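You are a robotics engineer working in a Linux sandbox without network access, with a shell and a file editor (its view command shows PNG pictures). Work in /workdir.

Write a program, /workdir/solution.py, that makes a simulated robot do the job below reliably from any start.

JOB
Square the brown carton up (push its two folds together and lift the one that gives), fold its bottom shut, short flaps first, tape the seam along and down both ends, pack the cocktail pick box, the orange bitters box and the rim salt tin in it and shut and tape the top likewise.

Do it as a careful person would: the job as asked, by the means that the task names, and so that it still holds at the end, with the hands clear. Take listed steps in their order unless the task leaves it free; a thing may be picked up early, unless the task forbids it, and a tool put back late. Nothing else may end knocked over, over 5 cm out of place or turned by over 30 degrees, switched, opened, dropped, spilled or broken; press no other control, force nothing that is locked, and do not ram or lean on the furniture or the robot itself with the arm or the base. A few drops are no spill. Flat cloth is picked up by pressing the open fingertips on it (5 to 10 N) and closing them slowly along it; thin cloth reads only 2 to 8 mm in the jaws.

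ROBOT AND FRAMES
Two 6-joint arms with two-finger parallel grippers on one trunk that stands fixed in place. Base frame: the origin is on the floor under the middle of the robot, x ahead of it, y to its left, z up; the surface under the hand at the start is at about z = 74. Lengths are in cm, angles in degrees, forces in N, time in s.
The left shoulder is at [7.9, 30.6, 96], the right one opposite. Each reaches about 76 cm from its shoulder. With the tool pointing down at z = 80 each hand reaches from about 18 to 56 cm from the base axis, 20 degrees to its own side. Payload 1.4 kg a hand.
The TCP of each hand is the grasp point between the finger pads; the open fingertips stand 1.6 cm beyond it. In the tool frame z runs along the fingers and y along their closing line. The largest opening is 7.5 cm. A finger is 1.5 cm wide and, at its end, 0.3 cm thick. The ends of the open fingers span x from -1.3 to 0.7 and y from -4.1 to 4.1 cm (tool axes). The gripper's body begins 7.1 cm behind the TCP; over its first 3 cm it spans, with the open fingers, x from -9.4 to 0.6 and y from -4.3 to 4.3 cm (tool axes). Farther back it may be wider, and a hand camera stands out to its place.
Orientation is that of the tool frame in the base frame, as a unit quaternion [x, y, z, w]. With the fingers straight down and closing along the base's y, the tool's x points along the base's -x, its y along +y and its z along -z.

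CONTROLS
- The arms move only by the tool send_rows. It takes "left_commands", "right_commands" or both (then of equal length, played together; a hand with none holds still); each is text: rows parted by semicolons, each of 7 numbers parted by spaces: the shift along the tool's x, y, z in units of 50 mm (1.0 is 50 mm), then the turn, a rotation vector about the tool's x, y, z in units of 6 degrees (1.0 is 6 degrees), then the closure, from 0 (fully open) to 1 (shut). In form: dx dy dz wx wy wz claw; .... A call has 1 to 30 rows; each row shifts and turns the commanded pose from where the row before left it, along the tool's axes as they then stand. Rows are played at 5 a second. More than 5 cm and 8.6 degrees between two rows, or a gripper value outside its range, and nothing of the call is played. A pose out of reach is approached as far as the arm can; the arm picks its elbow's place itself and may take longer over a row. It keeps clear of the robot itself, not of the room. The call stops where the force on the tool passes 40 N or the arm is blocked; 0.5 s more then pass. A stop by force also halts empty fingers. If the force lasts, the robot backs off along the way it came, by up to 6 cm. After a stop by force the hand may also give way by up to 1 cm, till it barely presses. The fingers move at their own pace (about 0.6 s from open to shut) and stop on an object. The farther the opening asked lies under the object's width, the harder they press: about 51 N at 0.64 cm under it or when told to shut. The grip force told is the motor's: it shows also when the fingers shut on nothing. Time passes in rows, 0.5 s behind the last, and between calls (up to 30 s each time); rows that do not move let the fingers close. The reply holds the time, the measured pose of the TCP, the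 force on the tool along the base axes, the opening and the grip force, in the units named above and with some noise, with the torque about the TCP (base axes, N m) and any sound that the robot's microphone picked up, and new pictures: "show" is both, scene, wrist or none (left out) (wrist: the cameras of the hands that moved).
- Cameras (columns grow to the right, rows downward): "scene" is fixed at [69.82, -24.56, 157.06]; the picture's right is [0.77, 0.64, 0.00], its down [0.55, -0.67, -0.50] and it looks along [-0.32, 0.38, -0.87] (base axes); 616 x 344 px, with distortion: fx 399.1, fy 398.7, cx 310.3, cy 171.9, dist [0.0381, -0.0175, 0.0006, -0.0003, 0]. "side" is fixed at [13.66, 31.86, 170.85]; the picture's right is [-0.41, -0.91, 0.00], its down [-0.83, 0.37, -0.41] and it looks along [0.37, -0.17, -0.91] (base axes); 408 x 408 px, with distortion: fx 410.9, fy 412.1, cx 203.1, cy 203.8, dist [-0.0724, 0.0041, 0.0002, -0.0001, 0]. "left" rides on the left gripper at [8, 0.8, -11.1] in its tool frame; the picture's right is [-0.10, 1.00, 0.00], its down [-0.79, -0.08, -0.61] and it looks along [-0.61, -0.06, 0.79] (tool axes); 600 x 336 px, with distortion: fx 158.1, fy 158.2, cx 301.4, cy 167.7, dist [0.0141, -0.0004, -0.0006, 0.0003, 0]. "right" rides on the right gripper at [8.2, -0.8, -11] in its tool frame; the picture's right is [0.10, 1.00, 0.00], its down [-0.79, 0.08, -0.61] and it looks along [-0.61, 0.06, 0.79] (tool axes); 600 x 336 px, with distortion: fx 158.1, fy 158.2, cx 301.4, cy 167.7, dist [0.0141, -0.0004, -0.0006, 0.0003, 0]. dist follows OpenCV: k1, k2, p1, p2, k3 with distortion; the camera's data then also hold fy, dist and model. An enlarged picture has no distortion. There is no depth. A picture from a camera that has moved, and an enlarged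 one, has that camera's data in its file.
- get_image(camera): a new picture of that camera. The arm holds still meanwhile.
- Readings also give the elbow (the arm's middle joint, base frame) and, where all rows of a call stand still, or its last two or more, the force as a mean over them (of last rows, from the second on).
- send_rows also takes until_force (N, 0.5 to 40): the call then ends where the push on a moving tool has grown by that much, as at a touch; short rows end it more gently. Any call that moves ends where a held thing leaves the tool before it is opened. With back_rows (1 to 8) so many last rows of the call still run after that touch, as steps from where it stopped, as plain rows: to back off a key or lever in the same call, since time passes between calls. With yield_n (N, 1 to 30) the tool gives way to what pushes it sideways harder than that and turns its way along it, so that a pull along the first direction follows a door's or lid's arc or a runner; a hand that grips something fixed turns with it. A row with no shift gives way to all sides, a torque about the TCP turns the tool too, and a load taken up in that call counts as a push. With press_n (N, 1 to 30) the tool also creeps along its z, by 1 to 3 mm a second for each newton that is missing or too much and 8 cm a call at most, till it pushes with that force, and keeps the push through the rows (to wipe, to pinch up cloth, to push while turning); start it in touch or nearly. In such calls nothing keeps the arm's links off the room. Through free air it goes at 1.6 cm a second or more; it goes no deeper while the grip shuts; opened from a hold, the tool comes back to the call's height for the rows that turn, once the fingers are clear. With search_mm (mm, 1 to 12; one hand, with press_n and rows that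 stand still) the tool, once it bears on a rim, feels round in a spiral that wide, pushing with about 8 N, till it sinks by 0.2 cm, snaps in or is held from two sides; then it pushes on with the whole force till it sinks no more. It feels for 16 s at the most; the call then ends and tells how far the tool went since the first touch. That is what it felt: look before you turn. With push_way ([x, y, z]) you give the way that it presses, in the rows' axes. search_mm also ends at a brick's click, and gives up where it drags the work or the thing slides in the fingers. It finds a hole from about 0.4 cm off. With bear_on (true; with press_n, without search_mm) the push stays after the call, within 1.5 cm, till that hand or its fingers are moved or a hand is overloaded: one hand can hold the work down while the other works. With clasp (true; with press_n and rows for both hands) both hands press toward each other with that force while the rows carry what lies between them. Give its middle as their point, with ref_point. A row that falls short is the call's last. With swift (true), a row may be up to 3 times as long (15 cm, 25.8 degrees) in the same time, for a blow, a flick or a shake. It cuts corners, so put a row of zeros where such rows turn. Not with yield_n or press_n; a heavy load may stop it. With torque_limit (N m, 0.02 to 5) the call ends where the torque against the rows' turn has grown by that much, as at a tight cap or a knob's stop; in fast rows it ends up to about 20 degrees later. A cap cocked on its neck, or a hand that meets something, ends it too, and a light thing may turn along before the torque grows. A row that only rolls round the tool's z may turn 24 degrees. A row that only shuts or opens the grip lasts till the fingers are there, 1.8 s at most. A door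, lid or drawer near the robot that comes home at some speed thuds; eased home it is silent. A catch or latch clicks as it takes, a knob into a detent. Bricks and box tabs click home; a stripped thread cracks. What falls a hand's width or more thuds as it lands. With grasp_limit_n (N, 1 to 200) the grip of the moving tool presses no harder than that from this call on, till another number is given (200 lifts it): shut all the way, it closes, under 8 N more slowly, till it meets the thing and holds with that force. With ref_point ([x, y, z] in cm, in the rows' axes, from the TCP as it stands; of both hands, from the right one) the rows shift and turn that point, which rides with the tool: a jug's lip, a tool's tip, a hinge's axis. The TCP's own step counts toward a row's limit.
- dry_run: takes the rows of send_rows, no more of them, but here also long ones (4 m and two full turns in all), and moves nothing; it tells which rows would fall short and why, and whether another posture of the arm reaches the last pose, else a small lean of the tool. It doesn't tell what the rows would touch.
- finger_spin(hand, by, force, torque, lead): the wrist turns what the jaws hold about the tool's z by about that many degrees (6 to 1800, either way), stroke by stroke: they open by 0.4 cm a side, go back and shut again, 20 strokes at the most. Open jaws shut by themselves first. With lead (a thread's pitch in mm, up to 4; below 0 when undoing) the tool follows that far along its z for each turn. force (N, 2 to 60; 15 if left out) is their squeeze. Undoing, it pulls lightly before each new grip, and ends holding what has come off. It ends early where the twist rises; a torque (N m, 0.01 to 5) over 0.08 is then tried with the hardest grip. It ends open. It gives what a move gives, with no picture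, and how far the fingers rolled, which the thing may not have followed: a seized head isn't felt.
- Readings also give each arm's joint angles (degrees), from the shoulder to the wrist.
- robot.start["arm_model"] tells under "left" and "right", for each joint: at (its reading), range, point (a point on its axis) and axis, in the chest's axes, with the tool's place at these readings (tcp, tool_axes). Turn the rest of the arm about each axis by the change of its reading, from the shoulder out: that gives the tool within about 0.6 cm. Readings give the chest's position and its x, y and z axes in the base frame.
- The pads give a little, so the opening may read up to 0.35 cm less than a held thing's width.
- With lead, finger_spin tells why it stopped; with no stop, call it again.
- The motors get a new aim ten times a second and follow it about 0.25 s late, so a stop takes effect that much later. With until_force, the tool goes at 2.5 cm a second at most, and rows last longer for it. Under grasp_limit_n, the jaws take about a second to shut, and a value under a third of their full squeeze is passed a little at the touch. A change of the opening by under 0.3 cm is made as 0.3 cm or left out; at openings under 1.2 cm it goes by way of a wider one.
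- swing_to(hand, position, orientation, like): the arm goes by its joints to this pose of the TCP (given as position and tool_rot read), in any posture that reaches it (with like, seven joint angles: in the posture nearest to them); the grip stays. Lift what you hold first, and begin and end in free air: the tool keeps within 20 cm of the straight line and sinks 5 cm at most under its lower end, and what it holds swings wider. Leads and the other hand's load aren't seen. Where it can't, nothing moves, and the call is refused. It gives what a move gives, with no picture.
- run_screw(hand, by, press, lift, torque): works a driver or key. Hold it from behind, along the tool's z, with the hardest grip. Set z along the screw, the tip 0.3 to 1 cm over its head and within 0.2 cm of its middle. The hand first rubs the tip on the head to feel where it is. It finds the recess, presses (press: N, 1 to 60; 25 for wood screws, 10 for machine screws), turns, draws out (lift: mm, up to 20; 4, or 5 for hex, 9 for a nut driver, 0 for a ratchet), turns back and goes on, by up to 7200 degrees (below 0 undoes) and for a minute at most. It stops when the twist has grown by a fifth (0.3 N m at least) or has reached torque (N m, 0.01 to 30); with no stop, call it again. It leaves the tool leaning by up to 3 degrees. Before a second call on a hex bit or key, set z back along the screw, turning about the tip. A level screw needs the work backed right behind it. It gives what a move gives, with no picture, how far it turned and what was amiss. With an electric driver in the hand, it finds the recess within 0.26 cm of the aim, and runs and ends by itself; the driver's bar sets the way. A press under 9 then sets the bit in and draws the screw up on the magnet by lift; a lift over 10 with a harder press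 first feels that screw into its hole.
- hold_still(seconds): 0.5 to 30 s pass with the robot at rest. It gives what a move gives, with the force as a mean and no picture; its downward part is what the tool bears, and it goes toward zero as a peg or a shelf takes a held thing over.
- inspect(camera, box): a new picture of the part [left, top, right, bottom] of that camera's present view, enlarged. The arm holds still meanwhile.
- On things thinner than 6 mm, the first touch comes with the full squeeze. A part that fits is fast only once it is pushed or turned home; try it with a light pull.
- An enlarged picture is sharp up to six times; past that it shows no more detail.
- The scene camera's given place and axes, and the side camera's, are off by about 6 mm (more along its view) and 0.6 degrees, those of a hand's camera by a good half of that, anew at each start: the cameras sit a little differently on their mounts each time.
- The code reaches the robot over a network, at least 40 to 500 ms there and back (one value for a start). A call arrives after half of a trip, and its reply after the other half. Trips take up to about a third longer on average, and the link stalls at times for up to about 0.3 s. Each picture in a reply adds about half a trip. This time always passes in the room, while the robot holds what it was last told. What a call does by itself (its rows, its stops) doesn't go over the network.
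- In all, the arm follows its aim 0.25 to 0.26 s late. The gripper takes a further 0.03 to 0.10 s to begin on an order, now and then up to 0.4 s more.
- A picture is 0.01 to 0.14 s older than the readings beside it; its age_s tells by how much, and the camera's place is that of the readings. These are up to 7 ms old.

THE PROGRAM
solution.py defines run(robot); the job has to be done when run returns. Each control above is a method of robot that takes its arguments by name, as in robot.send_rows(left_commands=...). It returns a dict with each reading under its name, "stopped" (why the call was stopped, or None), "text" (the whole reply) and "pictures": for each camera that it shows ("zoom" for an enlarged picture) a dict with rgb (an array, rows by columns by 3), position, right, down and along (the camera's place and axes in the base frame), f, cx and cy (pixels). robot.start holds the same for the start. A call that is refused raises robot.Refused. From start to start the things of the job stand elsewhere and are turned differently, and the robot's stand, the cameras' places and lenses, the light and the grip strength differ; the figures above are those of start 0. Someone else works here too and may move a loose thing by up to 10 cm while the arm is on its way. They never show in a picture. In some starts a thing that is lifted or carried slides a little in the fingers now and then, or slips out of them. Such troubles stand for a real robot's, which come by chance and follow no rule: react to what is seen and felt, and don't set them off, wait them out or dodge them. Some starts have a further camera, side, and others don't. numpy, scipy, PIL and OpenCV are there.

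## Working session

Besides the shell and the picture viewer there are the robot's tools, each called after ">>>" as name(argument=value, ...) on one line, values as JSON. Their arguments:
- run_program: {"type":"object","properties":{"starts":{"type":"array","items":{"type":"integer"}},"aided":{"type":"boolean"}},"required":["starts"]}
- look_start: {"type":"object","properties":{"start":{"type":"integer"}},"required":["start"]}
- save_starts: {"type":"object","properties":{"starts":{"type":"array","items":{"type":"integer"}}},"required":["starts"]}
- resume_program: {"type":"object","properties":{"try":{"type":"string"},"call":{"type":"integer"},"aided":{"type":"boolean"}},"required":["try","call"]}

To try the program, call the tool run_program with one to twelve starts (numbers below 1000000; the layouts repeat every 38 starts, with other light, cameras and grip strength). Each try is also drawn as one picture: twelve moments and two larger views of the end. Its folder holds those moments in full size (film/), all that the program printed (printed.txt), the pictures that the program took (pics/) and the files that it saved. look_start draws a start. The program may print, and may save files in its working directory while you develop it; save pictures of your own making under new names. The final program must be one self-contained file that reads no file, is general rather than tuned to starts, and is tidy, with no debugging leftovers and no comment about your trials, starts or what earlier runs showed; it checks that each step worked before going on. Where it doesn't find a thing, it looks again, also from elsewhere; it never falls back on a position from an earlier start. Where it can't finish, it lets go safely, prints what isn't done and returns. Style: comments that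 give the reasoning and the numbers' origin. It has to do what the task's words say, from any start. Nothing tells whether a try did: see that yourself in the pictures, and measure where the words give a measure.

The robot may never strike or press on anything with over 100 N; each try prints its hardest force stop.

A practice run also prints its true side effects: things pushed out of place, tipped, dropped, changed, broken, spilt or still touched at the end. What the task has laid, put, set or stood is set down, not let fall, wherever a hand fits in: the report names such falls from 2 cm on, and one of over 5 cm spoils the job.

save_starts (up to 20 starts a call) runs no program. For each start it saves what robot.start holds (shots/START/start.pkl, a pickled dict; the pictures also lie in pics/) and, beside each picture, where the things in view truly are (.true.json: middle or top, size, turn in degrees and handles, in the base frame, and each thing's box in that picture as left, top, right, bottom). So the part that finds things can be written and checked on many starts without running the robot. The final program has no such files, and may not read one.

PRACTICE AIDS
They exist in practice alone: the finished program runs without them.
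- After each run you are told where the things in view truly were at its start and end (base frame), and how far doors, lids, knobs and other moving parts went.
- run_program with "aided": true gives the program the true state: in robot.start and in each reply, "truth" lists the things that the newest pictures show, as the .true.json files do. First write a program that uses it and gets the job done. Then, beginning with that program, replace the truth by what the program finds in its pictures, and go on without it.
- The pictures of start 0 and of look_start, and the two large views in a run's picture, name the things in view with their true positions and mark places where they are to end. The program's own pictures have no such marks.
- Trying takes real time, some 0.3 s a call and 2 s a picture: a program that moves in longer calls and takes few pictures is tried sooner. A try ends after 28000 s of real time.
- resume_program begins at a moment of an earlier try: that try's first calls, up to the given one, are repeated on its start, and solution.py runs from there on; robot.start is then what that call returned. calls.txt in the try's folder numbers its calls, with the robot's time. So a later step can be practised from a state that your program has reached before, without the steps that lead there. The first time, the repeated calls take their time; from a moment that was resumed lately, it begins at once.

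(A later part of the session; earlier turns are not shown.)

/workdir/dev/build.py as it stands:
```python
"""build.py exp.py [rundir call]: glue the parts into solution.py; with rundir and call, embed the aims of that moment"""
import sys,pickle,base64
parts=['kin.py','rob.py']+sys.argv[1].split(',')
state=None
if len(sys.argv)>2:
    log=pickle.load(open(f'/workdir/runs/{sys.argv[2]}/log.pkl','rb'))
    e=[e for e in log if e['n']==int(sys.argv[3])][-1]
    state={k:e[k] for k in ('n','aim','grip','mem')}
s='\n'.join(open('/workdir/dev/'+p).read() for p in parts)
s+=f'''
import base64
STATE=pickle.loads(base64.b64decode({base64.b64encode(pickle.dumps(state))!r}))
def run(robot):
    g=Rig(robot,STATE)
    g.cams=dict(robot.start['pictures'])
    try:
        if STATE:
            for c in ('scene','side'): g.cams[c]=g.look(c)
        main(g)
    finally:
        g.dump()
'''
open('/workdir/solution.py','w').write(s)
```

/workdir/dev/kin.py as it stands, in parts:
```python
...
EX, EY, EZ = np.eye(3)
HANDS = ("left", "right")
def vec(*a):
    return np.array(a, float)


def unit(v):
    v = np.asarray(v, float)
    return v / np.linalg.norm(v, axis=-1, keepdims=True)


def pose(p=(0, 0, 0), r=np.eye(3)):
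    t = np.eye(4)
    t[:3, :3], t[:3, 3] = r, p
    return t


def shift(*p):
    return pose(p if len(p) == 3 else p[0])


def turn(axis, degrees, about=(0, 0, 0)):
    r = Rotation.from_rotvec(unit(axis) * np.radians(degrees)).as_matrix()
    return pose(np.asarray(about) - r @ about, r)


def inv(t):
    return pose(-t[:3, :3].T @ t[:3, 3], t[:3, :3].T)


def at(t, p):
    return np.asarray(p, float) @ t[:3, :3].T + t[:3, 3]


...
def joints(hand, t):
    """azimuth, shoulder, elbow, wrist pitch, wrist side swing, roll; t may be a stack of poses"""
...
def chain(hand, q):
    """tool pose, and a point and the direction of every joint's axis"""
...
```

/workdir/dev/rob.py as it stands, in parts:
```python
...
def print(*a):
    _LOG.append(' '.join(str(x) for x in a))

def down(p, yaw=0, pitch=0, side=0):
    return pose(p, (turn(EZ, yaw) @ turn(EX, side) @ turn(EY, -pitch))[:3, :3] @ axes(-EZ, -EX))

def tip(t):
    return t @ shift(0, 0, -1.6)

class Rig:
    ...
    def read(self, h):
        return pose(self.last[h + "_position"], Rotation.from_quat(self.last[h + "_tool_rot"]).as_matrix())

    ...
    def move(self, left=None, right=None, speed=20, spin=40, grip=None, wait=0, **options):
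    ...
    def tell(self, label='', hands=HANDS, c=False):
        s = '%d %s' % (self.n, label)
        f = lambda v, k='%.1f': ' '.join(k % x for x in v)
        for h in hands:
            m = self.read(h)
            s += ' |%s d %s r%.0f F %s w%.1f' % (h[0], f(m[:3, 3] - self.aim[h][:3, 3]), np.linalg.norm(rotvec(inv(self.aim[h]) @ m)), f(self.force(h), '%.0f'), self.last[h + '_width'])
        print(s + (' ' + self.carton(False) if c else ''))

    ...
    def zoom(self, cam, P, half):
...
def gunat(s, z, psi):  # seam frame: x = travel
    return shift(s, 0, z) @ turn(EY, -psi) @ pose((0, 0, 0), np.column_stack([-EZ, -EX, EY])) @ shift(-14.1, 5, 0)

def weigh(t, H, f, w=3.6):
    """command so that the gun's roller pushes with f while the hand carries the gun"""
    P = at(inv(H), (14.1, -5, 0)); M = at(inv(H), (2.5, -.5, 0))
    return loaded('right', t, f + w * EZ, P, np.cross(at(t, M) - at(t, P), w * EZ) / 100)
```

View /workdir/view/p.png

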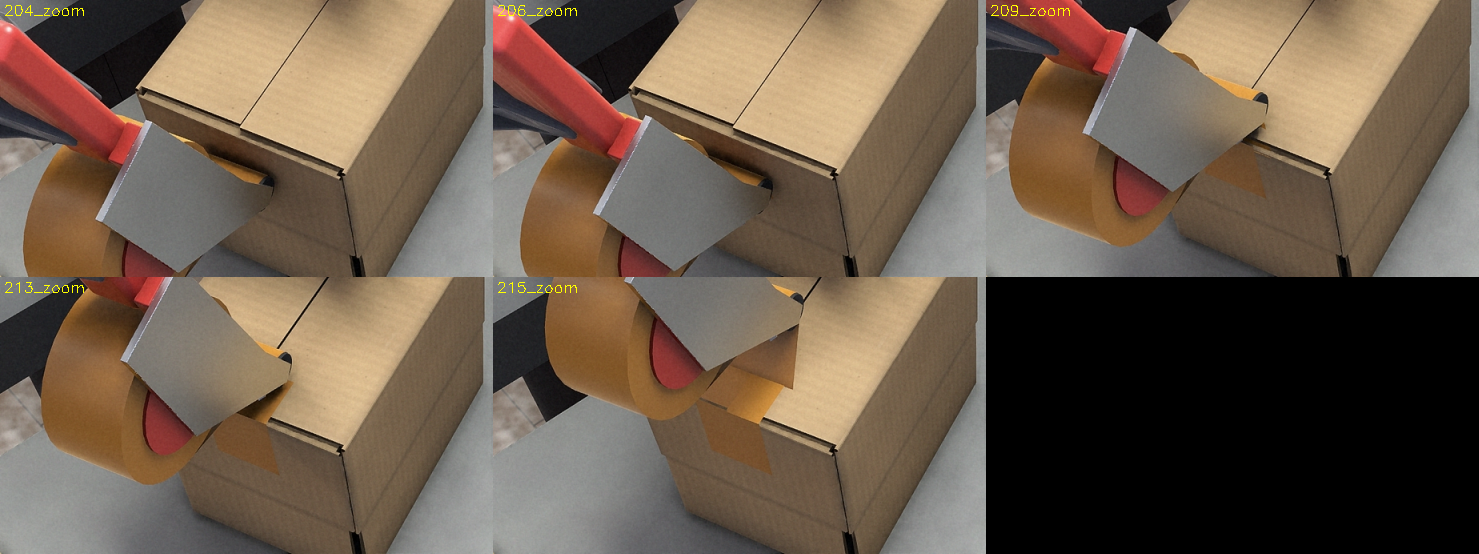

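```bash
cd /workdir/dev
cat > e14.py <<'E'
def main(g):
    S = shift(34.4, 4.25, 91.9) @ turn(EZ, 113)
    H = down((-6.5, -1.7, 0), 180, 0)
    R = lambda s, z, psi, fs=0, fz=0: weigh(S @ gunat(s, z, psi) @ H, H, S[:3, :3] @ vec(fs, 0, fz))
    def step(*a, pic=0, **k):
        g.move(right=R(*a), speed=4, spin=15, wait=1); g.tell(str(a), ['right'], c=1)
        print('     roller read', at(inv(S) @ g.read('right') @ inv(H), (14.1, -5, 0)))
        if pic: g.zoom('scene', at(S, (0, 0, 0)), 16)
    step(-5, 1.3, 10, 0, -4)
    L = lambda s, z: S @ tip(down((s, 0, z), 180, 45))
    g.move(left=L(3, 1), speed=4, spin=15); g.tell(c=1)
    g.move(left=[L(6, 7), L(22, 7), down((35, 35, 96))], speed=10); g.tell(c=1)
    g.zoom('scene', at(S, (0, 0, 0)), 16)
    step(0, 1.3, -10, 0, -4, pic=1)
    step(5, 1.3, -30, 0, -4)
    step(9.5, 1.3, -55, 0, -4, pic=1)
E
python3 build.py e14.py 027_start21 165
```

```text
(no output)
```

>>> resume_program(try="027_start21", call=165, aided=true)

```text
start 21: the program ran to its end; ended at 295 s after 11 calls; force stops 0; side effects: tape gun is still touched; picture: runs/028_start21/film.png
truly, at the start (base frame, cm): brown carton middle [34.8, 12.3, 74.2], turned -90.0 degrees; cocktail pick box middle [43.9, 40.0, 76.0], turned -80.0 degrees; brown carton inside top [30.3, 12.3, 81.8], turned -90.0 degrees; orange bitters box middle [52.8, 41.5, 76.9], turned -80.0 degrees; rim salt tin middle [34.7, 38.4, 76.8], turned -80.0 degrees; brown carton back bottom flap middle [25.9, -2.7, 75.1], turned to 0.0 degrees (shut 90.0, open 0.0); brown carton back wall middle [34.8, -2.7, 75.1], turned to 178.0 degrees (shut 90.0, open 0.0); brown carton front bottom flap middle [25.9, 12.3, 74.2], turned to 0.0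 degrees (shut 90.0, open 0.0); brown carton left bottom flap middle [26.3, 15.3, 74.8], turned to 0.0 degrees (shut 90.0, open 0.0); brown carton left wall middle [34.8, 15.3, 74.8], turned to 2.0 degrees (shut 90.0, open 0.0); brown carton back top flap middle [43.7, -2.7, 75.1], turned to 0.0 degrees (shut 90.0, open 0.0); brown carton front top flap middle [43.7, 12.3, 74.2], turned to 0.0 degrees (shut 90.0, open 0.0); brown carton left top flap middle [43.3, 15.3, 74.8], turned to 0.0 degrees (shut 90.0, open 0.0); red tape gun middle [37.3, -28.9, 77.8], turned 0.0 degrees; tape gun board middle [37.8, -29.2, 74.4], turned -90.0 degrees; gift board middle [43.4, 39.9, 74.4], turned -80.0 degrees
truly, at the end (base frame, cm): brown carton middle [27.2, 1.4, 86.6], turned -67.0 degrees; cocktail pick box middle [43.9, 40.0, 76.0], turned -80.0 degrees; brown carton inside top [34.3, 4.4, 91.1], turned -67.0 degrees; orange bitters box middle [52.8, 41.5, 76.9], turned -80.0 degrees; rim salt tin middle [34.7, 38.4, 76.8], turned -80.0 degrees; red tape gun middle [28.6, 17.4, 106.5], turned -67.0 degrees; brown carton left bottom flap middle [31.6, 10.5, 91.3], turned to 90.3 degrees (shut 90.0, open 0.0); brown carton left wall middle [30.2, 14.1, 86.6], turned to 88.8 degrees (shut 90.0, open 0.0); gift board middle [43.4, 39.9, 74.4], turned -80.0 degrees; brown carton front bottom flap middle [30.8, 2.9, 91.7], turned to 90.3 degrees (shut 90.0, open 0.0); brown carton back bottom flap middle [38.0, 5.6, 91.7], turned to 90.3 degrees (shut 90.0, open 0.0); brown carton left top flap middle [30.2, 14.1, 78.2], turned to -0.0 degrees (shut 90.0, open 0.0); brown carton back wall middle [41.5, 7.1, 86.6], turned to 91.2 degrees (shut 90.0, open 0.0); brown carton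 right bottom flap middle [37.1, -2.0, 91.2], turned to 92.1 degrees (shut 90.0, open 0.0); brown carton back top flap middle [41.5, 7.1, 77.8], turned to 0.3 degrees (shut 90.0, open 0.0); brown carton front top flap middle [27.3, 1.4, 77.8], turned to 1.4 degrees (shut 90.0, open 0.0)
truly, parts that move: brown carton back bottom flap turns from 90 (shut) to 0 (open) degrees: 0 at the start, 0 to 90.3 on the way, 90.3 at the end; brown carton back wall turns from 90 (shut) to 0 (open) degrees: 178 at the start, 91.2 to 178 on the way, 91.2 at the end; brown carton front bottom flap turns from 90 (shut) to 0 (open) degrees: 0 at the start, 0 to 90.4 on the way, 90.3 at the end; brown carton left bottom flap turns from 90 (shut) to 0 (open) degrees: 0 at the start, 0 to 90.4 on the way, 90.3 at the end; brown carton left wall turns from 90 (shut) to 0 (open) degrees: 2 at the start, 2 to 88.8 on the way, 88.8 at the end; brown carton back top flap turns from 90 (shut) to 0 (open) degrees: 0 at the start, -0.1 to 0.5 on the way, 0.3 at the end; brown carton front top flap turns from 90 (shut) to 0 (open) degrees: 0 at the start, 0 to 1.9 on the way, 1.4 at the end; brown carton left top flap turns from 90 (shut) to 0 (open) degrees: 0 at the start, 0 to 0 on the way, -0 at the end
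```

```bash
cd /workdir/dev; ./F zoom 3 1 99 0.8
```

```text
/workdir/runs/028_start21
168 (-5, 1.3, 10, 0, -4) |r d -0.1 -0.0 -0.2 r1 F -0 -1 -2 w2.2 |C 27.2 1.4 86.6 y -67.0 t 90 W 88.8 b 90 92 90 90 t 0 - 2 0
     roller read [-5.41  0.65  0.6 ]
169  |l d 0.1 -0.2 0.1 r1 F -1 1 -1 w6.0 |r d -0.1 -0.0 -0.2 r1 F -1 -2 -3 w2.2 |C 27.2 1.4 86.6 y -67.0 t 90 W 88.8 b 90 92 90 90 t 0 - 2 0
  ! 170 {'heard': 'rip'}
170  |l d -0.0 -0.3 0.1 r1 F -4 -0 -1 w6.0 |r d -0.1 -0.0 -0.2 r1 F -1 -1 -2 w2.2 |C 27.2 1.4 86.6 y -67.0 t 90 W 88.8 b 90 92 90 90 t 0 - - 0
  ! 172 {'heard': 'rip'}
172 (0, 1.3, -10, 0, -4) |r d -0.1 -0.2 0.0 r1 F -2 -3 -3 w2.2 |C 27.2 1.4 86.6 y -67.0 t 90 W 88.8 b 90 92 90 90 t 0 - - 0
     roller read [-0.35  0.51  1.03]
  ! 174 {'heard': 'rip, rip, rip'}
174 (5, 1.3, -30, 0, -4) |r d 0.2 -0.2 0.3 r1 F 0 -0 -0 w2.2 |C 27.2 1.4 86.6 y -67.0 t 90 W 88.8 b 90 92 90 90 t 0 - - 0
     roller read [4.91 0.01 1.51]
  ! 175 {'right hand out of reach': 'row 12 (row 12: the arm would meet the other arm; short by 0.7 cm and 1.0 degrees)', 'heard': 'rip'}
175 (9.5, 1.3, -55, 0, -4) |r d 0.6 -1.4 -0.1 r6 F 1 -4 1 w2.2 |C 27.2 1.4 86.6 y -67.0 t 90 W 88.8 b 90 92 90 90 t 0 - 1 0
     roller read [7.05 0.13 1.74]
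3
```

View /workdir/view/p.png

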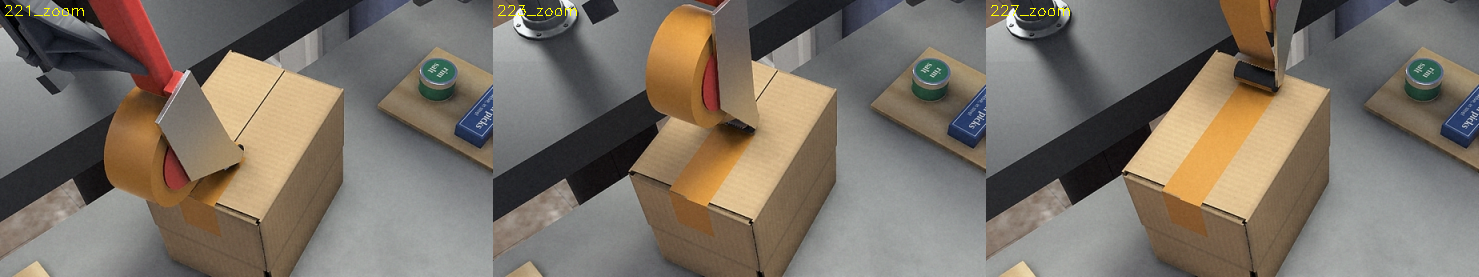

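```bash
cd /workdir/dev; cat > e14.py <<'E'
def main(g):
    S = shift(34.4, 4.25, 91.9) @ turn(EZ, 113)
    H = down((-6.5, -1.7, 0), 180, 0)
    R = lambda s, z, psi, fs=0, fz=0: weigh(S @ gunat(s, z, psi) @ H, H, S[:3, :3] @ vec(fs, 0, fz))
    def step(*a, pic=0, **k):
        g.move(right=R(*a), speed=4, spin=15, wait=1); g.tell(str(a), ['right'], c=1)
        print('     roller read', at(inv(S) @ g.read('right') @ inv(H), (14.1, -5, 0)))
        if pic: g.zoom('left', at(S, (12, 0, -2)), 8)
    # left camera looks at the far end from the side
    P = vec(50, 36, 86); z = unit(at(S, (12, 0, -2)) - P)
    g.move(left=[down((42, 42, 94)), down((47, 36, 90), -100, 25)], grip=dict(left=0))
    step(9.5, 1.5, -55, 0, -4, pic=1)
    step(11.5, 1.3, -55, 0, -2)
    step(13.5, .5, -55, pic=1)
    step(13.5, -4.5, -55, pic=1)
    step(12.5, -4.5, -55, pic=1)
    step(11.5, -4.5, -55, pic=1)
E
python3 build.py e14.py 028_start21 176
```

```text
(no output)
```

>>> resume_program(try="028_start21", call=176, aided=true)

```text
start 21: the program ran to its end; ended at 305 s after 19 calls; force stops 0; side effects: tape gun is still touched; picture: runs/029_start21/film.png
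truly, at the start (base frame, cm): brown carton middle [34.8, 12.3, 74.2], turned -90.0 degrees; cocktail pick box middle [43.9, 40.0, 76.0], turned -80.0 degrees; brown carton inside top [30.3, 12.3, 81.8], turned -90.0 degrees; orange bitters box middle [52.8, 41.5, 76.9], turned -80.0 degrees; rim salt tin middle [34.7, 38.4, 76.8], turned -80.0 degrees; brown carton back bottom flap middle [25.9, -2.7, 75.1], turned to 0.0 degrees (shut 90.0, open 0.0); brown carton back wall middle [34.8, -2.7, 75.1], turned to 178.0 degrees (shut 90.0, open 0.0); brown carton front bottom flap middle [25.9, 12.3, 74.2], turned to 0.0 degrees (shut 90.0, open 0.0); brown carton left bottom flap middle [26.3, 15.3, 74.8], turned to 0.0 degrees (shut 90.0, open 0.0); brown carton left wall middle [34.8, 15.3, 74.8], turned to 2.0 degrees (shut 90.0, open 0.0); brown carton back top flap middle [43.7, -2.7, 75.1], turned to 0.0 degrees (shut 90.0, open 0.0); brown carton front top flap middle [43.7, 12.3, 74.2], turned to 0.0 degrees (shut 90.0, open 0.0); brown carton left top flap middle [43.3, 15.3, 74.8], turned to 0.0 degrees (shut 90.0, open 0.0); red tape gun middle [37.3, -28.9, 77.8], turned 0.0 degrees; tape gun board middle [37.8, -29.2, 74.4], turned -90.0 degrees; gift board middle [43.4, 39.9, 74.4], turned -80.0 degrees
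truly, at the end (base frame, cm): brown carton middle [27.2, 1.4, 86.6], turned -67.0 degrees; cocktail pick box middle [43.9, 40.0, 76.0], turned -80.0 degrees; brown carton inside top [34.3, 4.4, 91.1], turned -67.0 degrees; orange bitters box middle [52.8, 41.5, 76.9], turned -80.0 degrees; rim salt tin middle [34.7, 38.4, 76.8], turned -80.0 degrees; red tape gun middle [28.5, 17.5, 106.4], turned -67.0 degrees; brown carton left bottom flap middle [31.6, 10.5, 91.3], turned to 90.2 degrees (shut 90.0, open 0.0); brown carton left wall middle [30.2, 14.1, 86.6], turned to 88.8 degrees (shut 90.0, open 0.0); gift board middle [43.4, 39.9, 74.4], turned -80.0 degrees; brown carton front bottom flap middle [30.8, 2.9, 91.7], turned to 90.3 degrees (shut 90.0, open 0.0); brown carton back bottom flap middle [38.0, 5.6, 91.7], turned to 90.3 degrees (shut 90.0, open 0.0); brown carton left top flap middle [30.2, 14.1, 78.2], turned to -0.0 degrees (shut 90.0, open 0.0); brown carton back wall middle [41.5, 7.1, 86.6], turned to 91.2 degrees (shut 90.0, open 0.0); brown carton right bottom flap middle [37.1, -2.0, 91.2], turned to 92.1 degrees (shut 90.0, open 0.0); brown carton back top flap middle [41.5, 7.1, 77.8], turned to 0.4 degrees (shut 90.0, open 0.0); brown carton front top flap middle [27.3, 1.4, 77.8], turned to 1.4 degrees (shut 90.0, open 0.0)
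truly, parts that move: brown carton back bottom flap turns from 90 (shut) to 0 (open) degrees: 0 at the start, 0 to 90.3 on the way, 90.3 at the end; brown carton back wall turns from 90 (shut) to 0 (open) degrees: 178 at the start, 91.2 to 178 on the way, 91.2 at the end; brown carton front bottom flap turns from 90 (shut) to 0 (open) degrees: 0 at the start, 0 to 90.4 on the way, 90.3 at the end; brown carton left bottom flap turns from 90 (shut) to 0 (open) degrees: 0 at the start, 0 to 90.4 on the way, 90.2 at the end; brown carton left wall turns from 90 (shut) to 0 (open) degrees: 2 at the start, 2 to 88.8 on the way, 88.8 at the end; brown carton back top flap turns from 90 (shut) to 0 (open) degrees: 0 at the start, -0.1 to 0.4 on the way, 0.4 at the end; brown carton front top flap turns from 90 (shut) to 0 (open) degrees: 0 at the start, 0 to 1.9 on the way, 1.4 at the end; brown carton left top flap turns from 90 (shut) to 0 (open) degrees: 0 at the start, 0 to 0 on the way, -0 at the end
```

```bash
cd /workdir/dev; ./F zoom 3 1 99 0.8
```

```text
/workdir/runs/029_start21
  ! 179 {'left hand out of reach': 'row 1 (row 1: the arm would meet the other arm; short by 3.5 cm and 0.0 degrees)'}
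  ! 180 {'right hand out of reach': 'row 1 (row 1: the arm would meet the other arm; short by 0.7 cm and 2.0 degrees)'}
180 (9.5, 1.5, -55, 0, -4) |r d 0.4 -1.1 -0.2 r5 F 0 -3 1 w2.2 |C 27.2 1.4 86.6 y -67.0 t 90 W 88.8 b 90 92 90 90 t 0 - 1 0
     roller read [7.04 0.08 1.76]
  ! 183 {'right hand out of reach': 'row 1 (row 1: the arm would meet the other arm; short by 0.8 cm and 2.0 degrees)'}
183 (11.5, 1.3, -55, 0, -2) |r d 0.3 -1.1 -0.2 r6 F -0 -3 1 w2.2 |C 27.2 1.4 86.6 y -67.0 t 90 W 88.8 b 90 92 90 90 t 0 - 1 0
     roller read [7.04 0.08 1.76]
  ! 184 {'right hand out of reach': 'row 1 (row 1: the arm would meet the other arm; short by 0.7 cm and 1.0 degrees)'}
184 (13.5, 0.5, -55) |r d 0.3 -1.1 -0.1 r5 F -1 -4 1 w2.2 |C 27.2 1.4 86.6 y -67.0 t 90 W 88.8 b 90 92 90 90 t 0 - 1 0
     roller read [7.04 0.08 1.76]
  ! 187 {'right hand out of reach': 'row 1 (row 1: the arm would meet the other arm; short by 0.9 cm and 1.0 degrees)'}
187 (13.5, -4.5, -55) |r d 0.4 -1.1 -0.1 r5 F 0 -3 1 w2.2 |C 27.2 1.4 86.6 y -67.0 t 90 W 88.8 b 90 92 90 90 t 0 - 1 0
     roller read [7.04 0.08 1.76]
  ! 190 {'right hand out of reach': 'row 1 (row 1: the arm would meet the other arm; short by 0.6 cm and 1.0 degrees)'}
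190 (12.5, -4.5, -55) |r d 0.3 -0.9 -0.1 r6 F -0 -3 2 w2.2 |C 27.2 1.4 86.6 y -67.0 t 90 W 88.8 b 90 92 90 90 t 0 - 1 0
     roller read [7.06 0.06 1.73]
  ! 193 {'right hand out of reach': 'row 1 (row 1: the arm would meet the other arm; short by 0.8 cm and 1.0 degrees)'}
193 (11.5, -4.5, -55) |r d 0.4 -1.2 0.0 r6 F 0 -4 2 w2.2 |C 27.2 1.4 86.6 y -67.0 t 90 W 88.8 b 90 92 90 90 t 0 - 1 0
     roller read [7.06 0.06 1.73]
5
```

View /workdir/view/p.png

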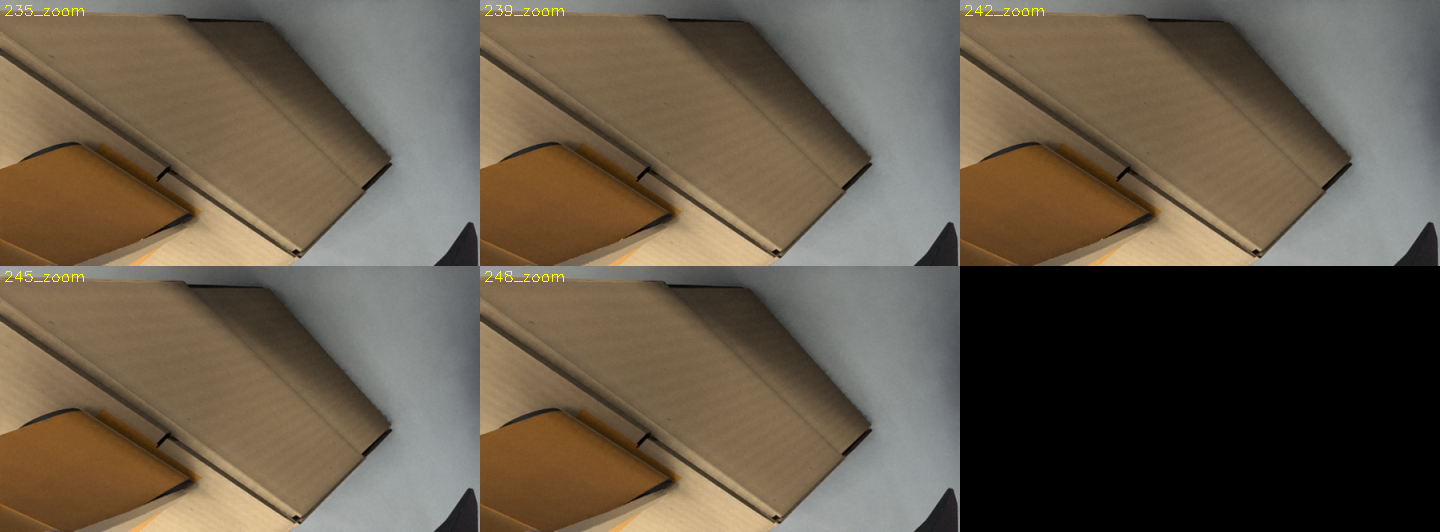

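```bash
cd /workdir/dev; sed -i 's/g.move(left=\[down((42, 42, 94)), down((47, 36, 90), -100, 25)\], grip=dict(left=0))/g.move(left=[down((30, 55, 92), 40)], grip=dict(left=0)); step(5, 1.5, -30, 0, -4)/' e14.py; python3 build.py e14.py 028_start21 173
```

```text
(no output)
```

>>> resume_program(try="028_start21", call=173, aided=true)

```text
start 21: the program ran to its end; ended at 305 s after 20 calls; force stops 0; side effects: tape gun is still touched; picture: runs/030_start21/film.png
truly, at the start (base frame, cm): brown carton middle [34.8, 12.3, 74.2], turned -90.0 degrees; cocktail pick box middle [43.9, 40.0, 76.0], turned -80.0 degrees; brown carton inside top [30.3, 12.3, 81.8], turned -90.0 degrees; orange bitters box middle [52.8, 41.5, 76.9], turned -80.0 degrees; rim salt tin middle [34.7, 38.4, 76.8], turned -80.0 degrees; brown carton back bottom flap middle [25.9, -2.7, 75.1], turned to 0.0 degrees (shut 90.0, open 0.0); brown carton back wall middle [34.8, -2.7, 75.1], turned to 178.0 degrees (shut 90.0, open 0.0); brown carton front bottom flap middle [25.9, 12.3, 74.2], turned to 0.0 degrees (shut 90.0, open 0.0); brown carton left bottom flap middle [26.3, 15.3, 74.8], turned to 0.0 degrees (shut 90.0, open 0.0); brown carton left wall middle [34.8, 15.3, 74.8], turned to 2.0 degrees (shut 90.0, open 0.0); brown carton back top flap middle [43.7, -2.7, 75.1], turned to 0.0 degrees (shut 90.0, open 0.0); brown carton front top flap middle [43.7, 12.3, 74.2], turned to 0.0 degrees (shut 90.0, open 0.0); brown carton left top flap middle [43.3, 15.3, 74.8], turned to 0.0 degrees (shut 90.0, open 0.0); red tape gun middle [37.3, -28.9, 77.8], turned 0.0 degrees; tape gun board middle [37.8, -29.2, 74.4], turned -90.0 degrees; gift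 board middle [43.4, 39.9, 74.4], turned -80.0 degrees
truly, at the end (base frame, cm): brown carton middle [27.2, 1.4, 86.6], turned -67.0 degrees; cocktail pick box middle [43.9, 40.0, 76.0], turned -80.0 degrees; brown carton inside top [34.3, 4.4, 91.1], turned -67.0 degrees; orange bitters box middle [52.8, 41.5, 76.9], turned -80.0 degrees; rim salt tin middle [34.7, 38.4, 76.8], turned -80.0 degrees; red tape gun middle [26.8, 21.2, 105.4], turned -68.0 degrees; brown carton left bottom flap middle [31.6, 10.5, 91.3], turned to 90.3 degrees (shut 90.0, open 0.0); brown carton left wall middle [30.2, 14.1, 86.6], turned to 88.8 degrees (shut 90.0, open 0.0); gift board middle [43.4, 39.9, 74.4], turned -80.0 degrees; brown carton front bottom flap middle [30.7, 2.9, 91.7], turned to 90.3 degrees (shut 90.0, open 0.0); brown carton back bottom flap middle [38.0, 5.6, 91.7], turned to 90.3 degrees (shut 90.0, open 0.0); brown carton left top flap middle [30.2, 14.1, 78.2], turned to -0.0 degrees (shut 90.0, open 0.0); brown carton back wall middle [41.5, 7.1, 86.6], turned to 91.2 degrees (shut 90.0, open 0.0); brown carton right bottom flap middle [37.1, -2.1, 91.2], turned to 92.1 degrees (shut 90.0, open 0.0); brown carton front top flap middle [27.3, 1.4, 77.8], turned to 1.5 degrees (shut 90.0, open 0.0); brown carton back top flap middle [41.5, 7.1, 77.8], turned to 0.3 degrees (shut 90.0, open 0.0)
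truly, parts that move: brown carton back bottom flap turns from 90 (shut) to 0 (open) degrees: 0 at the start, 0 to 90.3 on the way, 90.3 at the end; brown carton back wall turns from 90 (shut) to 0 (open) degrees: 178 at the start, 91.2 to 178 on the way, 91.2 at the end; brown carton front bottom flap turns from 90 (shut) to 0 (open) degrees: 0 at the start, 0 to 90.4 on the way, 90.3 at the end; brown carton left bottom flap turns from 90 (shut) to 0 (open) degrees: 0 at the start, 0 to 90.4 on the way, 90.3 at the end; brown carton left wall turns from 90 (shut) to 0 (open) degrees: 2 at the start, 2 to 88.8 on the way, 88.8 at the end; brown carton back top flap turns from 90 (shut) to 0 (open) degrees: 0 at the start, -0.1 to 0.3 on the way, 0.3 at the end; brown carton front top flap turns from 90 (shut) to 0 (open) degrees: 0 at the start, 0 to 1.9 on the way, 1.5 at the end; brown carton left top flap turns from 90 (shut) to 0 (open) degrees: 0 at the start, 0 to 0 on the way, -0 at the end
```

```bash
cd /workdir/dev; ./F zoom 3 1 99 0.8
```

```text
/workdir/runs/030_start21
  ! 176 {'stopped': 'stopped in row 6 (left hand): the arm was blocked (forearm on something outside); the commanded pose is now the measured one', 'heard': '
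  ! 177 {'heard': 'rip, rip'}
177 (5, 1.5, -30, 0, -4) |r d -0.1 -0.4 0.1 r1 F -0 -3 -2 w2.2 |C 27.2 1.4 86.6 y -67.0 t 90 W 88.8 b 90 92 90 90 t 0 - 2 -
     roller read [5.12 0.5  1.49]
  ! 178 {'heard': 'rip, rip'}
178 (9.5, 1.5, -55, 0, -4) |r d -0.1 -0.5 0.3 r3 F 0 1 3 w2.2 |C 27.2 1.4 86.6 y -67.0 t 90 W 88.8 b 90 92 90 90 t 0 - 2 0
     roller read [9.19 0.41 1.98]
zoom refused -1176 is not a number from 0 to 600
  ! 180 {'right hand out of reach': 'row 2 (row 2: the arm would meet the other arm; short by 0.6 cm and 1.0 degrees)'}
180 (11.5, 1.3, -55, 0, -2) |r d 0.5 -1.7 -0.2 r7 F -1 -6 0 w2.2 |C 27.2 1.4 86.6 y -67.0 t 90 W 88.8 b 90 92 90 90 t 0 - 2 0
     roller read [9.53 0.36 1.95]
  ! 181 {'right hand out of reach': 'row 1 (row 1: the arm would meet the other arm; short by 0.7 cm and 2.0 degrees)'}
181 (13.5, 0.5, -55) |r d 0.3 -1.2 -0.4 r6 F -1 -4 -0 w2.2 |C 27.2 1.4 86.6 y -67.0 t 90 W 88.8 b 90 92 90 90 t 0 - 2 0
     roller read [9.54 0.35 1.98]
zoom refused -1175 is not a number from 0 to 600
  ! 183 {'right hand out of reach': 'row 1 (row 1: the arm would meet the other arm; short by 0.7 cm and 1.0 degrees)'}
183 (13.5, -4.5, -55) |r d 0.4 -1.4 -0.6 r7 F -0 -5 -1 w2.2 |C 27.2 1.4 86.6 y -67.0 t 90 W 88.8 b 90 92 90 90 t 0 - 2 0
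     roller read [9.54 0.35 1.98]
zoom refused -1175 is not a number from 0 to 600
  ! 185 {'right hand out of reach': 'row 1 (row 1: the arm would meet the other arm; short by 0.8 cm and 1.0 degrees)'}
185 (12.5, -4.5, -55) |r d 0.4 -1.3 -0.1 r6 F -0 -4 0 w2.2 |C 27.2 1.4 86.6 y -67.0 t 90 W 88.8 b 90 92 90 90 t 0 - 2 0
     roller read [9.54 0.35 1.98]
zoom refused -1175 is not a number from 0 to 600
  ! 187 {'right hand out of reach': 'row 1 (row 1: the arm would meet the other arm; short by 0.6 cm and 1.0 degrees)'}
187 (11.5, -4.5, -55) |r d -0.1 0.3 -0.1 r4 F 0 2 1 w2.2 |C 27.2 1.4 86.6 y -67.0 t 90 W 88.8 b 90 92 90 90 t 0 - 2 0
     roller read [9.55 0.36 1.97]
zoom refused -1176 is not a number from 0 to 600Traceback (most recent call last):
  File "/workdir/dev/pics.py", line 14, in <module>
    save('p.png',grid(ims,cols));print(len(fs))
                 ~~~~^^^^^^^^^^
  File "/workdir/dev/common.py", line 10, in grid
    h=max(i.shape[0] for i in ims);w=max(i.shape[1] for i in ims)
ValueError: max() iterable argument is empty
```

View /workdir/view/p.png

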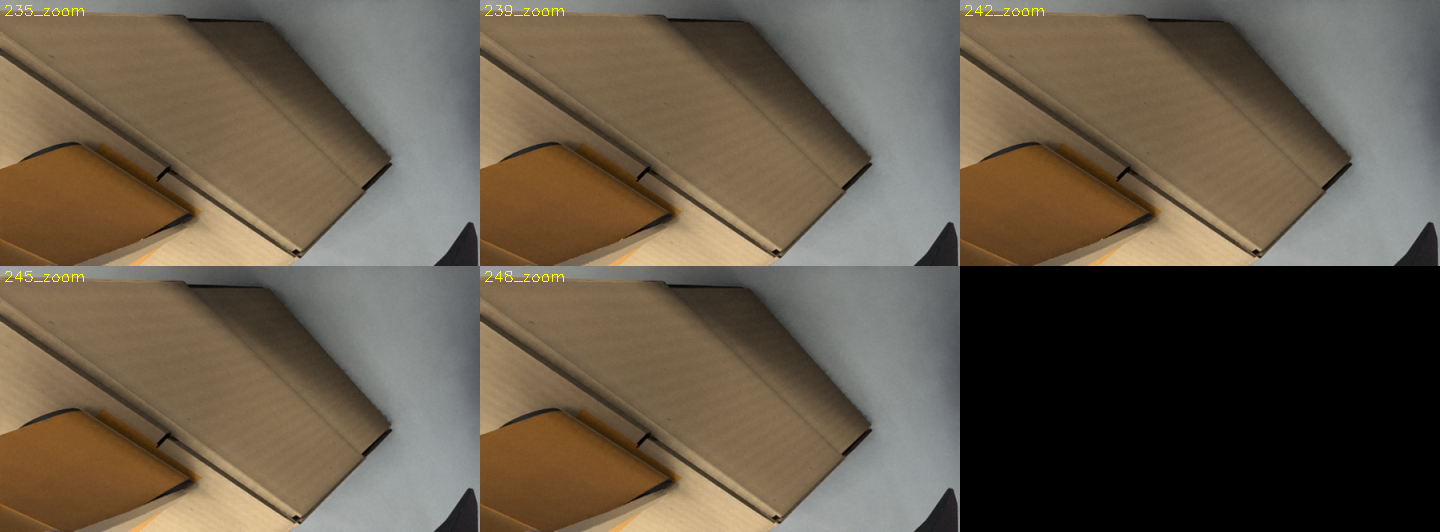

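```bash
cd /workdir/dev; python3 - <<'E'
import pickle
from kin import *
for e in pickle.load(open('/workdir/runs/030_start21/log.pkl','rb')):
    if e['n'] in(176,187):
        r=e['r']
        for h in HANDS:
            T=pose(r[h+'_position'],Rotation.from_quat(r[h+'_tool_rot']).as_matrix())
            print(e['n'],h,joints(h,T).round(),chain(h,joints(h,T))[1].round(1).tolist(),T[:3,3])
E
cat > e14.py <<'E'
def main(g):
    S = shift(34.4, 4.25, 91.9) @ turn(EZ, 113)
    H = down((-6.5, -1.7, 0), 180, 0)
    R = lambda s, z, psi, fs=0, fz=0: weigh(S @ gunat(s, z, psi) @ H, H, S[:3, :3] @ vec(fs, 0, fz))
    def step(*a, pic=0, **k):
        g.move(right=R(*a), speed=4, spin=15, wait=1); g.tell(str(a), ['right'], c=1)
        print('     roller read', at(inv(S) @ g.read('right') @ inv(H), (14.1, -5, 0)))
        if pic: g.zoom('scene', at(S, (12, 0, -1)), 7); g.zoom('side', at(S, (12, 0, -1)), 7)
    step(9.5, 1.5, -35, 0, -4)
    step(11.5, 1.3, -35, 0, -2)
    step(14, .5, -35, pic=1)
    step(14, -4.5, -35, pic=1)
    step(12.5, -4.5, -40, pic=1)
    step(11.5, -4.5, -45, pic=1)
E
python3 build.py e14.py 030_start21 188
```

```text
176 left [45. 26. 87. 68. -1.  5.] [[6.0, 30.0, 96.0], [7.4, 31.4, 96.0], [15.7, 39.5, 119.7], [33.4, 57.0, 115.7], [33.3, 56.9, 108.3], [33.3, 56.9, 108.3]] [29.85 53.82 91.73]
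176 right [ 66.  -7. 119. -21. -43.  -9.] [[6.0, -30.0, 96.0], [6.8, -28.2, 96.0], [5.5, -31.0, 122.2], [15.6, -8.2, 118.5], [18.6, -1.5, 118.3], [18.6, -1.5, 118.3]] [ 34.18   4.29 113.74]
187 left [45. 26. 87. 68. -1.  5.] [[6.0, 30.0, 96.0], [7.4, 31.4, 96.0], [15.6, 39.5, 119.7], [33.4, 57.0, 115.7], [33.3, 56.9, 108.3], [33.3, 56.9, 108.3]] [29.85 53.84 91.72]
187 right [ 88.  47.  63. -20. -65. -55.] [[6.0, -30.0, 96.0], [6.1, -28.0, 96.0], [6.7, -8.6, 113.9], [7.6, 16.5, 110.9], [7.9, 23.9, 110.8], [7.9, 23.9, 110.8]] [ 24.59  26.89 108.24]
```

>>> resume_program(try="030_start21", call=188, aided=true)

```text
start 21: the program ran to its end; ended at 319 s after 16 calls; force stops 0; side effects: tape gun is still touched; picture: runs/031_start21/film.png
truly, at the start (base frame, cm): brown carton middle [34.8, 12.3, 74.2], turned -90.0 degrees; cocktail pick box middle [43.9, 40.0, 76.0], turned -80.0 degrees; brown carton inside top [30.3, 12.3, 81.8], turned -90.0 degrees; orange bitters box middle [52.8, 41.5, 76.9], turned -80.0 degrees; rim salt tin middle [34.7, 38.4, 76.8], turned -80.0 degrees; brown carton back bottom flap middle [25.9, -2.7, 75.1], turned to 0.0 degrees (shut 90.0, open 0.0); brown carton back wall middle [34.8, -2.7, 75.1], turned to 178.0 degrees (shut 90.0, open 0.0); brown carton front bottom flap middle [25.9, 12.3, 74.2], turned to 0.0 degrees (shut 90.0, open 0.0); brown carton left bottom flap middle [26.3, 15.3, 74.8], turned to 0.0 degrees (shut 90.0, open 0.0); brown carton left wall middle [34.8, 15.3, 74.8], turned to 2.0 degrees (shut 90.0, open 0.0); brown carton back top flap middle [43.7, -2.7, 75.1], turned to 0.0 degrees (shut 90.0, open 0.0); brown carton front top flap middle [43.7, 12.3, 74.2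], turned to 0.0 degrees (shut 90.0, open 0.0); brown carton left top flap middle [43.3, 15.3, 74.8], turned to 0.0 degrees (shut 90.0, open 0.0); red tape gun middle [37.3, -28.9, 77.8], turned 0.0 degrees; tape gun board middle [37.8, -29.2, 74.4], turned -90.0 degrees; gift board middle [43.4, 39.9, 74.4], turned -80.0 degrees
truly, at the end (base frame, cm): brown carton middle [27.2, 1.4, 86.6], turned -67.0 degrees; cocktail pick box middle [43.9, 40.0, 76.0], turned -80.0 degrees; brown carton inside top [34.3, 4.4, 91.1], turned -67.0 degrees; orange bitters box middle [52.8, 41.5, 76.9], turned -80.0 degrees; rim salt tin middle [34.7, 38.4, 76.8], turned -80.0 degrees; red tape gun middle [27.1, 21.7, 100.3], turned -65.0 degrees; brown carton left bottom flap middle [31.6, 10.6, 91.3], turned to 90.3 degrees (shut 90.0, open 0.0); brown carton left wall middle [30.2, 14.1, 86.6], turned to 88.8 degrees (shut 90.0, open 0.0); gift board middle [43.4, 39.9, 74.4], turned -80.0 degrees; brown carton front bottom flap middle [30.8, 2.9, 91.7], turned to 90.3 degrees (shut 90.0, open 0.0); brown carton back bottom flap middle [38.0, 5.6, 91.7], turned to 90.3 degrees (shut 90.0, open 0.0); brown carton left top flap middle [30.2, 14.1, 78.2], turned to -0.0 degrees (shut 90.0, open 0.0); brown carton back wall middle [41.5, 7.1, 86.6], turned to 91.2 degrees (shut 90.0, open 0.0); brown carton right bottom flap middle [37.1, -2.0, 91.2], turned to 92.1 degrees (shut 90.0, open 0.0); brown carton front top flap middle [27.3, 1.4, 77.8], turned to 1.3 degrees (shut 90.0, open 0.0); brown carton back top flap middle [41.5, 7.1, 77.8], turned to 0.4 degrees (shut 90.0, open 0.0)
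truly, parts that move: brown carton back bottom flap turns from 90 (shut) to 0 (open) degrees: 0 at the start, 0 to 90.3 on the way, 90.3 at the end; brown carton back wall turns from 90 (shut) to 0 (open) degrees: 178 at the start, 91.2 to 178 on the way, 91.2 at the end; brown carton front bottom flap turns from 90 (shut) to 0 (open) degrees: 0 at the start, 0 to 90.3 on the way, 90.3 at the end; brown carton left bottom flap turns from 90 (shut) to 0 (open) degrees: 0 at the start, 0 to 90.4 on the way, 90.3 at the end; brown carton left wall turns from 90 (shut) to 0 (open) degrees: 2 at the start, 2 to 88.8 on the way, 88.8 at the end; brown carton back top flap turns from 90 (shut) to 0 (open) degrees: 0 at the start, 0 to 0.4 on the way, 0.4 at the end; brown carton front top flap turns from 90 (shut) to 0 (open) degrees: 0 at the start, 0 to 1.7 on the way, 1.3 at the end; brown carton left top flap turns from 90 (shut) to 0 (open) degrees: 0 at the start, 0 to 0 on the way, -0 at the end
```

```bash
cd /workdir/dev; ./F zoom 4 0 99 0.7
```

```text
/workdir/runs/031_start21
191 (9.5, 1.5, -35, 0, -4) |r d 0.1 0.5 -0.1 r3 F 0 3 2 w2.2 |C 27.2 1.4 86.6 y -67.0 t 90 W 88.8 b 90 92 90 90 t 0 - 1 -
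     roller read [ 9.42 -0.39  1.71]
192 (11.5, 1.3, -35, 0, -2) |r d 0.0 0.7 -0.7 r2 F -0 -4 -6 w2.2 |C 27.2 1.4 86.6 y -67.0 t 90 W 88.8 b 90 92 90 90 t 0 - 1 -
     roller read [12.33 -0.44  1.03]
193 (14, 0.5, -35) |r d -0.1 0.8 -0.8 r3 F 0 -5 -4 w2.2 |C 27.2 1.4 86.6 y -67.0 t 90 W 88.8 b 90 92 90 90 t 0 - 1 0
     roller read [14.81 -0.45  0.45]
196 (14, -4.5, -35) |r d -0.1 0.6 -0.7 r3 F -1 -0 -3 w2.2 |C 27.2 1.4 86.6 y -67.0 t 90 W 88.8 b 90 92 90 90 t 0 - 1 0
     roller read [14.54 -0.32 -4.32]
199 (12.5, -4.5, -40) |r d -0.1 0.5 -0.7 r2 F -0 -0 -2 w2.2 |C 27.2 1.4 86.6 y -67.0 t 90 W 88.8 b 90 92 90 90 t 0 - 1 0
     roller read [12.9  -0.43 -4.34]
202 (11.5, -4.5, -45) |r d -0.3 0.7 -0.9 r3 F 1 -5 -4 w2.2 |C 27.2 1.4 86.6 y -67.0 t 90 W 88.8 b 90 92 90 90 t 0 - 1 0
     roller read [12.09 -0.45 -4.52]
8
```

View /workdir/view/p.png

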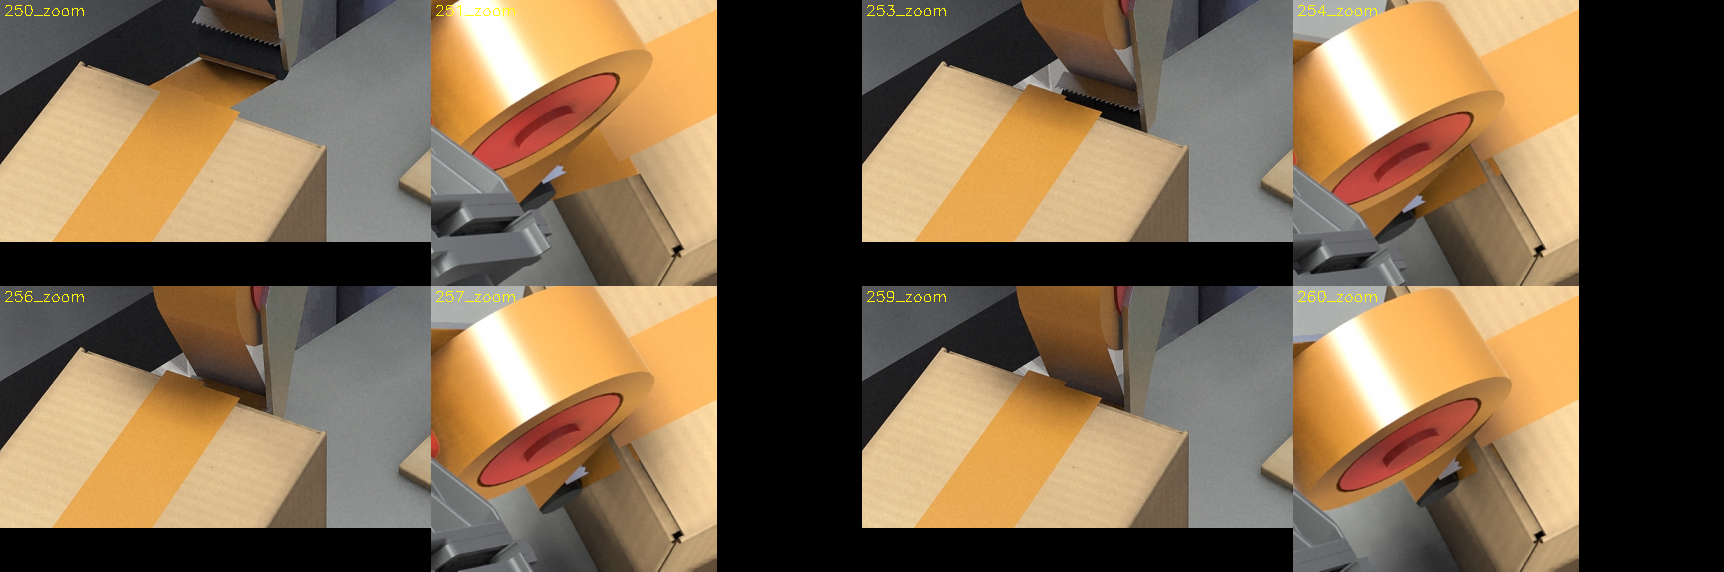

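```bash
cd /workdir/dev; python3 - <<'E'
s=open('e14.py').read()
s=s[:s.index('    step(9.5')].replace("g.zoom('scene', at(S, (12, 0, -1)), 7); g.zoom('side', at(S, (12, 0, -1)), 7)","g.zoom('side', at(S, (11, 0, -3)), 6)")
open('e14h.txt','w').write(s)
open('e14.py','w').write(s+'''    step(10.5, -4.5, -48, pic=1)
    step(9.5, -4.5, -48, pic=1)
    step(9.5, -4.5, -35, pic=1)
    step(9.5, -4.5, -20, pic=1)
    step(9.5, -4.5, -5, pic=1)
    step(15, 2, -25, pic=1)
''')
E
python3 build.py e14.py 031_start21 204
```

```text
(no output)
```

>>> resume_program(try="031_start21", call=204, aided=true)

```text
start 21: the program ran to its end; ended at 335 s after 14 calls; force stops 0; side effects: tape gun is still touched; picture: runs/032_start21/film.png
truly, at the start (base frame, cm): brown carton middle [34.8, 12.3, 74.2], turned -90.0 degrees; cocktail pick box middle [43.9, 40.0, 76.0], turned -80.0 degrees; brown carton inside top [30.3, 12.3, 81.8], turned -90.0 degrees; orange bitters box middle [52.8, 41.5, 76.9], turned -80.0 degrees; rim salt tin middle [34.7, 38.4, 76.8], turned -80.0 degrees; brown carton back bottom flap middle [25.9, -2.7, 75.1], turned to 0.0 degrees (shut 90.0, open 0.0); brown carton back wall middle [34.8, -2.7, 75.1], turned to 178.0 degrees (shut 90.0, open 0.0); brown carton front bottom flap middle [25.9, 12.3, 74.2], turned to 0.0 degrees (shut 90.0, open 0.0); brown carton left bottom flap middle [26.3, 15.3, 74.8], turned to 0.0 degrees (shut 90.0, open 0.0); brown carton left wall middle [34.8, 15.3, 74.8], turned to 2.0 degrees (shut 90.0, open 0.0); brown carton back top flap middle [43.7, -2.7, 75.1], turned to 0.0 degrees (shut 90.0, open 0.0); brown carton front top flap middle [43.7, 12.3, 74.2], turned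 to 0.0 degrees (shut 90.0, open 0.0); brown carton left top flap middle [43.3, 15.3, 74.8], turned to 0.0 degrees (shut 90.0, open 0.0); red tape gun middle [37.3, -28.9, 77.8], turned 0.0 degrees; tape gun board middle [37.8, -29.2, 74.4], turned -90.0 degrees; gift board middle [43.4, 39.9, 74.4], turned -80.0 degrees
truly, at the end (base frame, cm): brown carton middle [28.6, -1.7, 86.6], turned -65.0 degrees; cocktail pick box middle [43.9, 40.0, 76.0], turned -80.0 degrees; brown carton inside top [35.6, 1.5, 91.1], turned -65.0 degrees; orange bitters box middle [52.8, 41.5, 76.9], turned -80.0 degrees; rim salt tin middle [34.7, 38.4, 76.8], turned -80.0 degrees; red tape gun middle [27.6, 20.6, 108.5], turned -66.0 degrees; gift board middle [43.4, 39.9, 74.4], turned -80.0 degrees; brown carton left bottom flap middle [32.7, 7.6, 91.3], turned to 90.1 degrees (shut 90.0, open 0.0); brown carton left wall middle [31.1, 11.1, 86.6], turned to 88.8 degrees (shut 90.0, open 0.0); brown carton front bottom flap middle [32.1, -0.1, 91.7], turned to 90.3 degrees (shut 90.0, open 0.0); brown carton back bottom flap middle [39.2, 2.9, 91.7], turned to 90.3 degrees (shut 90.0, open 0.0); brown carton back wall middle [42.7, 4.5, 86.6], turned to 91.2 degrees (shut 90.0, open 0.0); brown carton left top flap middle [31.1, 11.1, 78.2], turned to -0.0 degrees (shut 90.0, open 0.0); brown carton right bottom flap middle [38.6, -4.8, 91.2], turned to 92.0 degrees (shut 90.0, open 0.0); brown carton front top flap middle [28.7, -1.7, 77.8], turned to 1.3 degrees (shut 90.0, open 0.0); brown carton back top flap middle [42.6, 4.5, 77.8], turned to 0.4 degrees (shut 90.0, open 0.0)
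truly, parts that move: brown carton back bottom flap turns from 90 (shut) to 0 (open) degrees: 0 at the start, 0 to 90.3 on the way, 90.3 at the end; brown carton back wall turns from 90 (shut) to 0 (open) degrees: 178 at the start, 91.2 to 178 on the way, 91.2 at the end; brown carton front bottom flap turns from 90 (shut) to 0 (open) degrees: 0 at the start, 0 to 90.3 on the way, 90.3 at the end; brown carton left bottom flap turns from 90 (shut) to 0 (open) degrees: 0 at the start, 0 to 90.3 on the way, 90.1 at the end; brown carton left wall turns from 90 (shut) to 0 (open) degrees: 2 at the start, 2 to 88.8 on the way, 88.8 at the end; brown carton back top flap turns from 90 (shut) to 0 (open) degrees: 0 at the start, 0 to 0.4 on the way, 0.4 at the end; brown carton front top flap turns from 90 (shut) to 0 (open) degrees: 0 at the start, 0 to 1.5 on the way, 1.3 at the end; brown carton left top flap turns from 90 (shut) to 0 (open) degrees: 0 at the start, 0 to 0 on the way, -0 at the end
```

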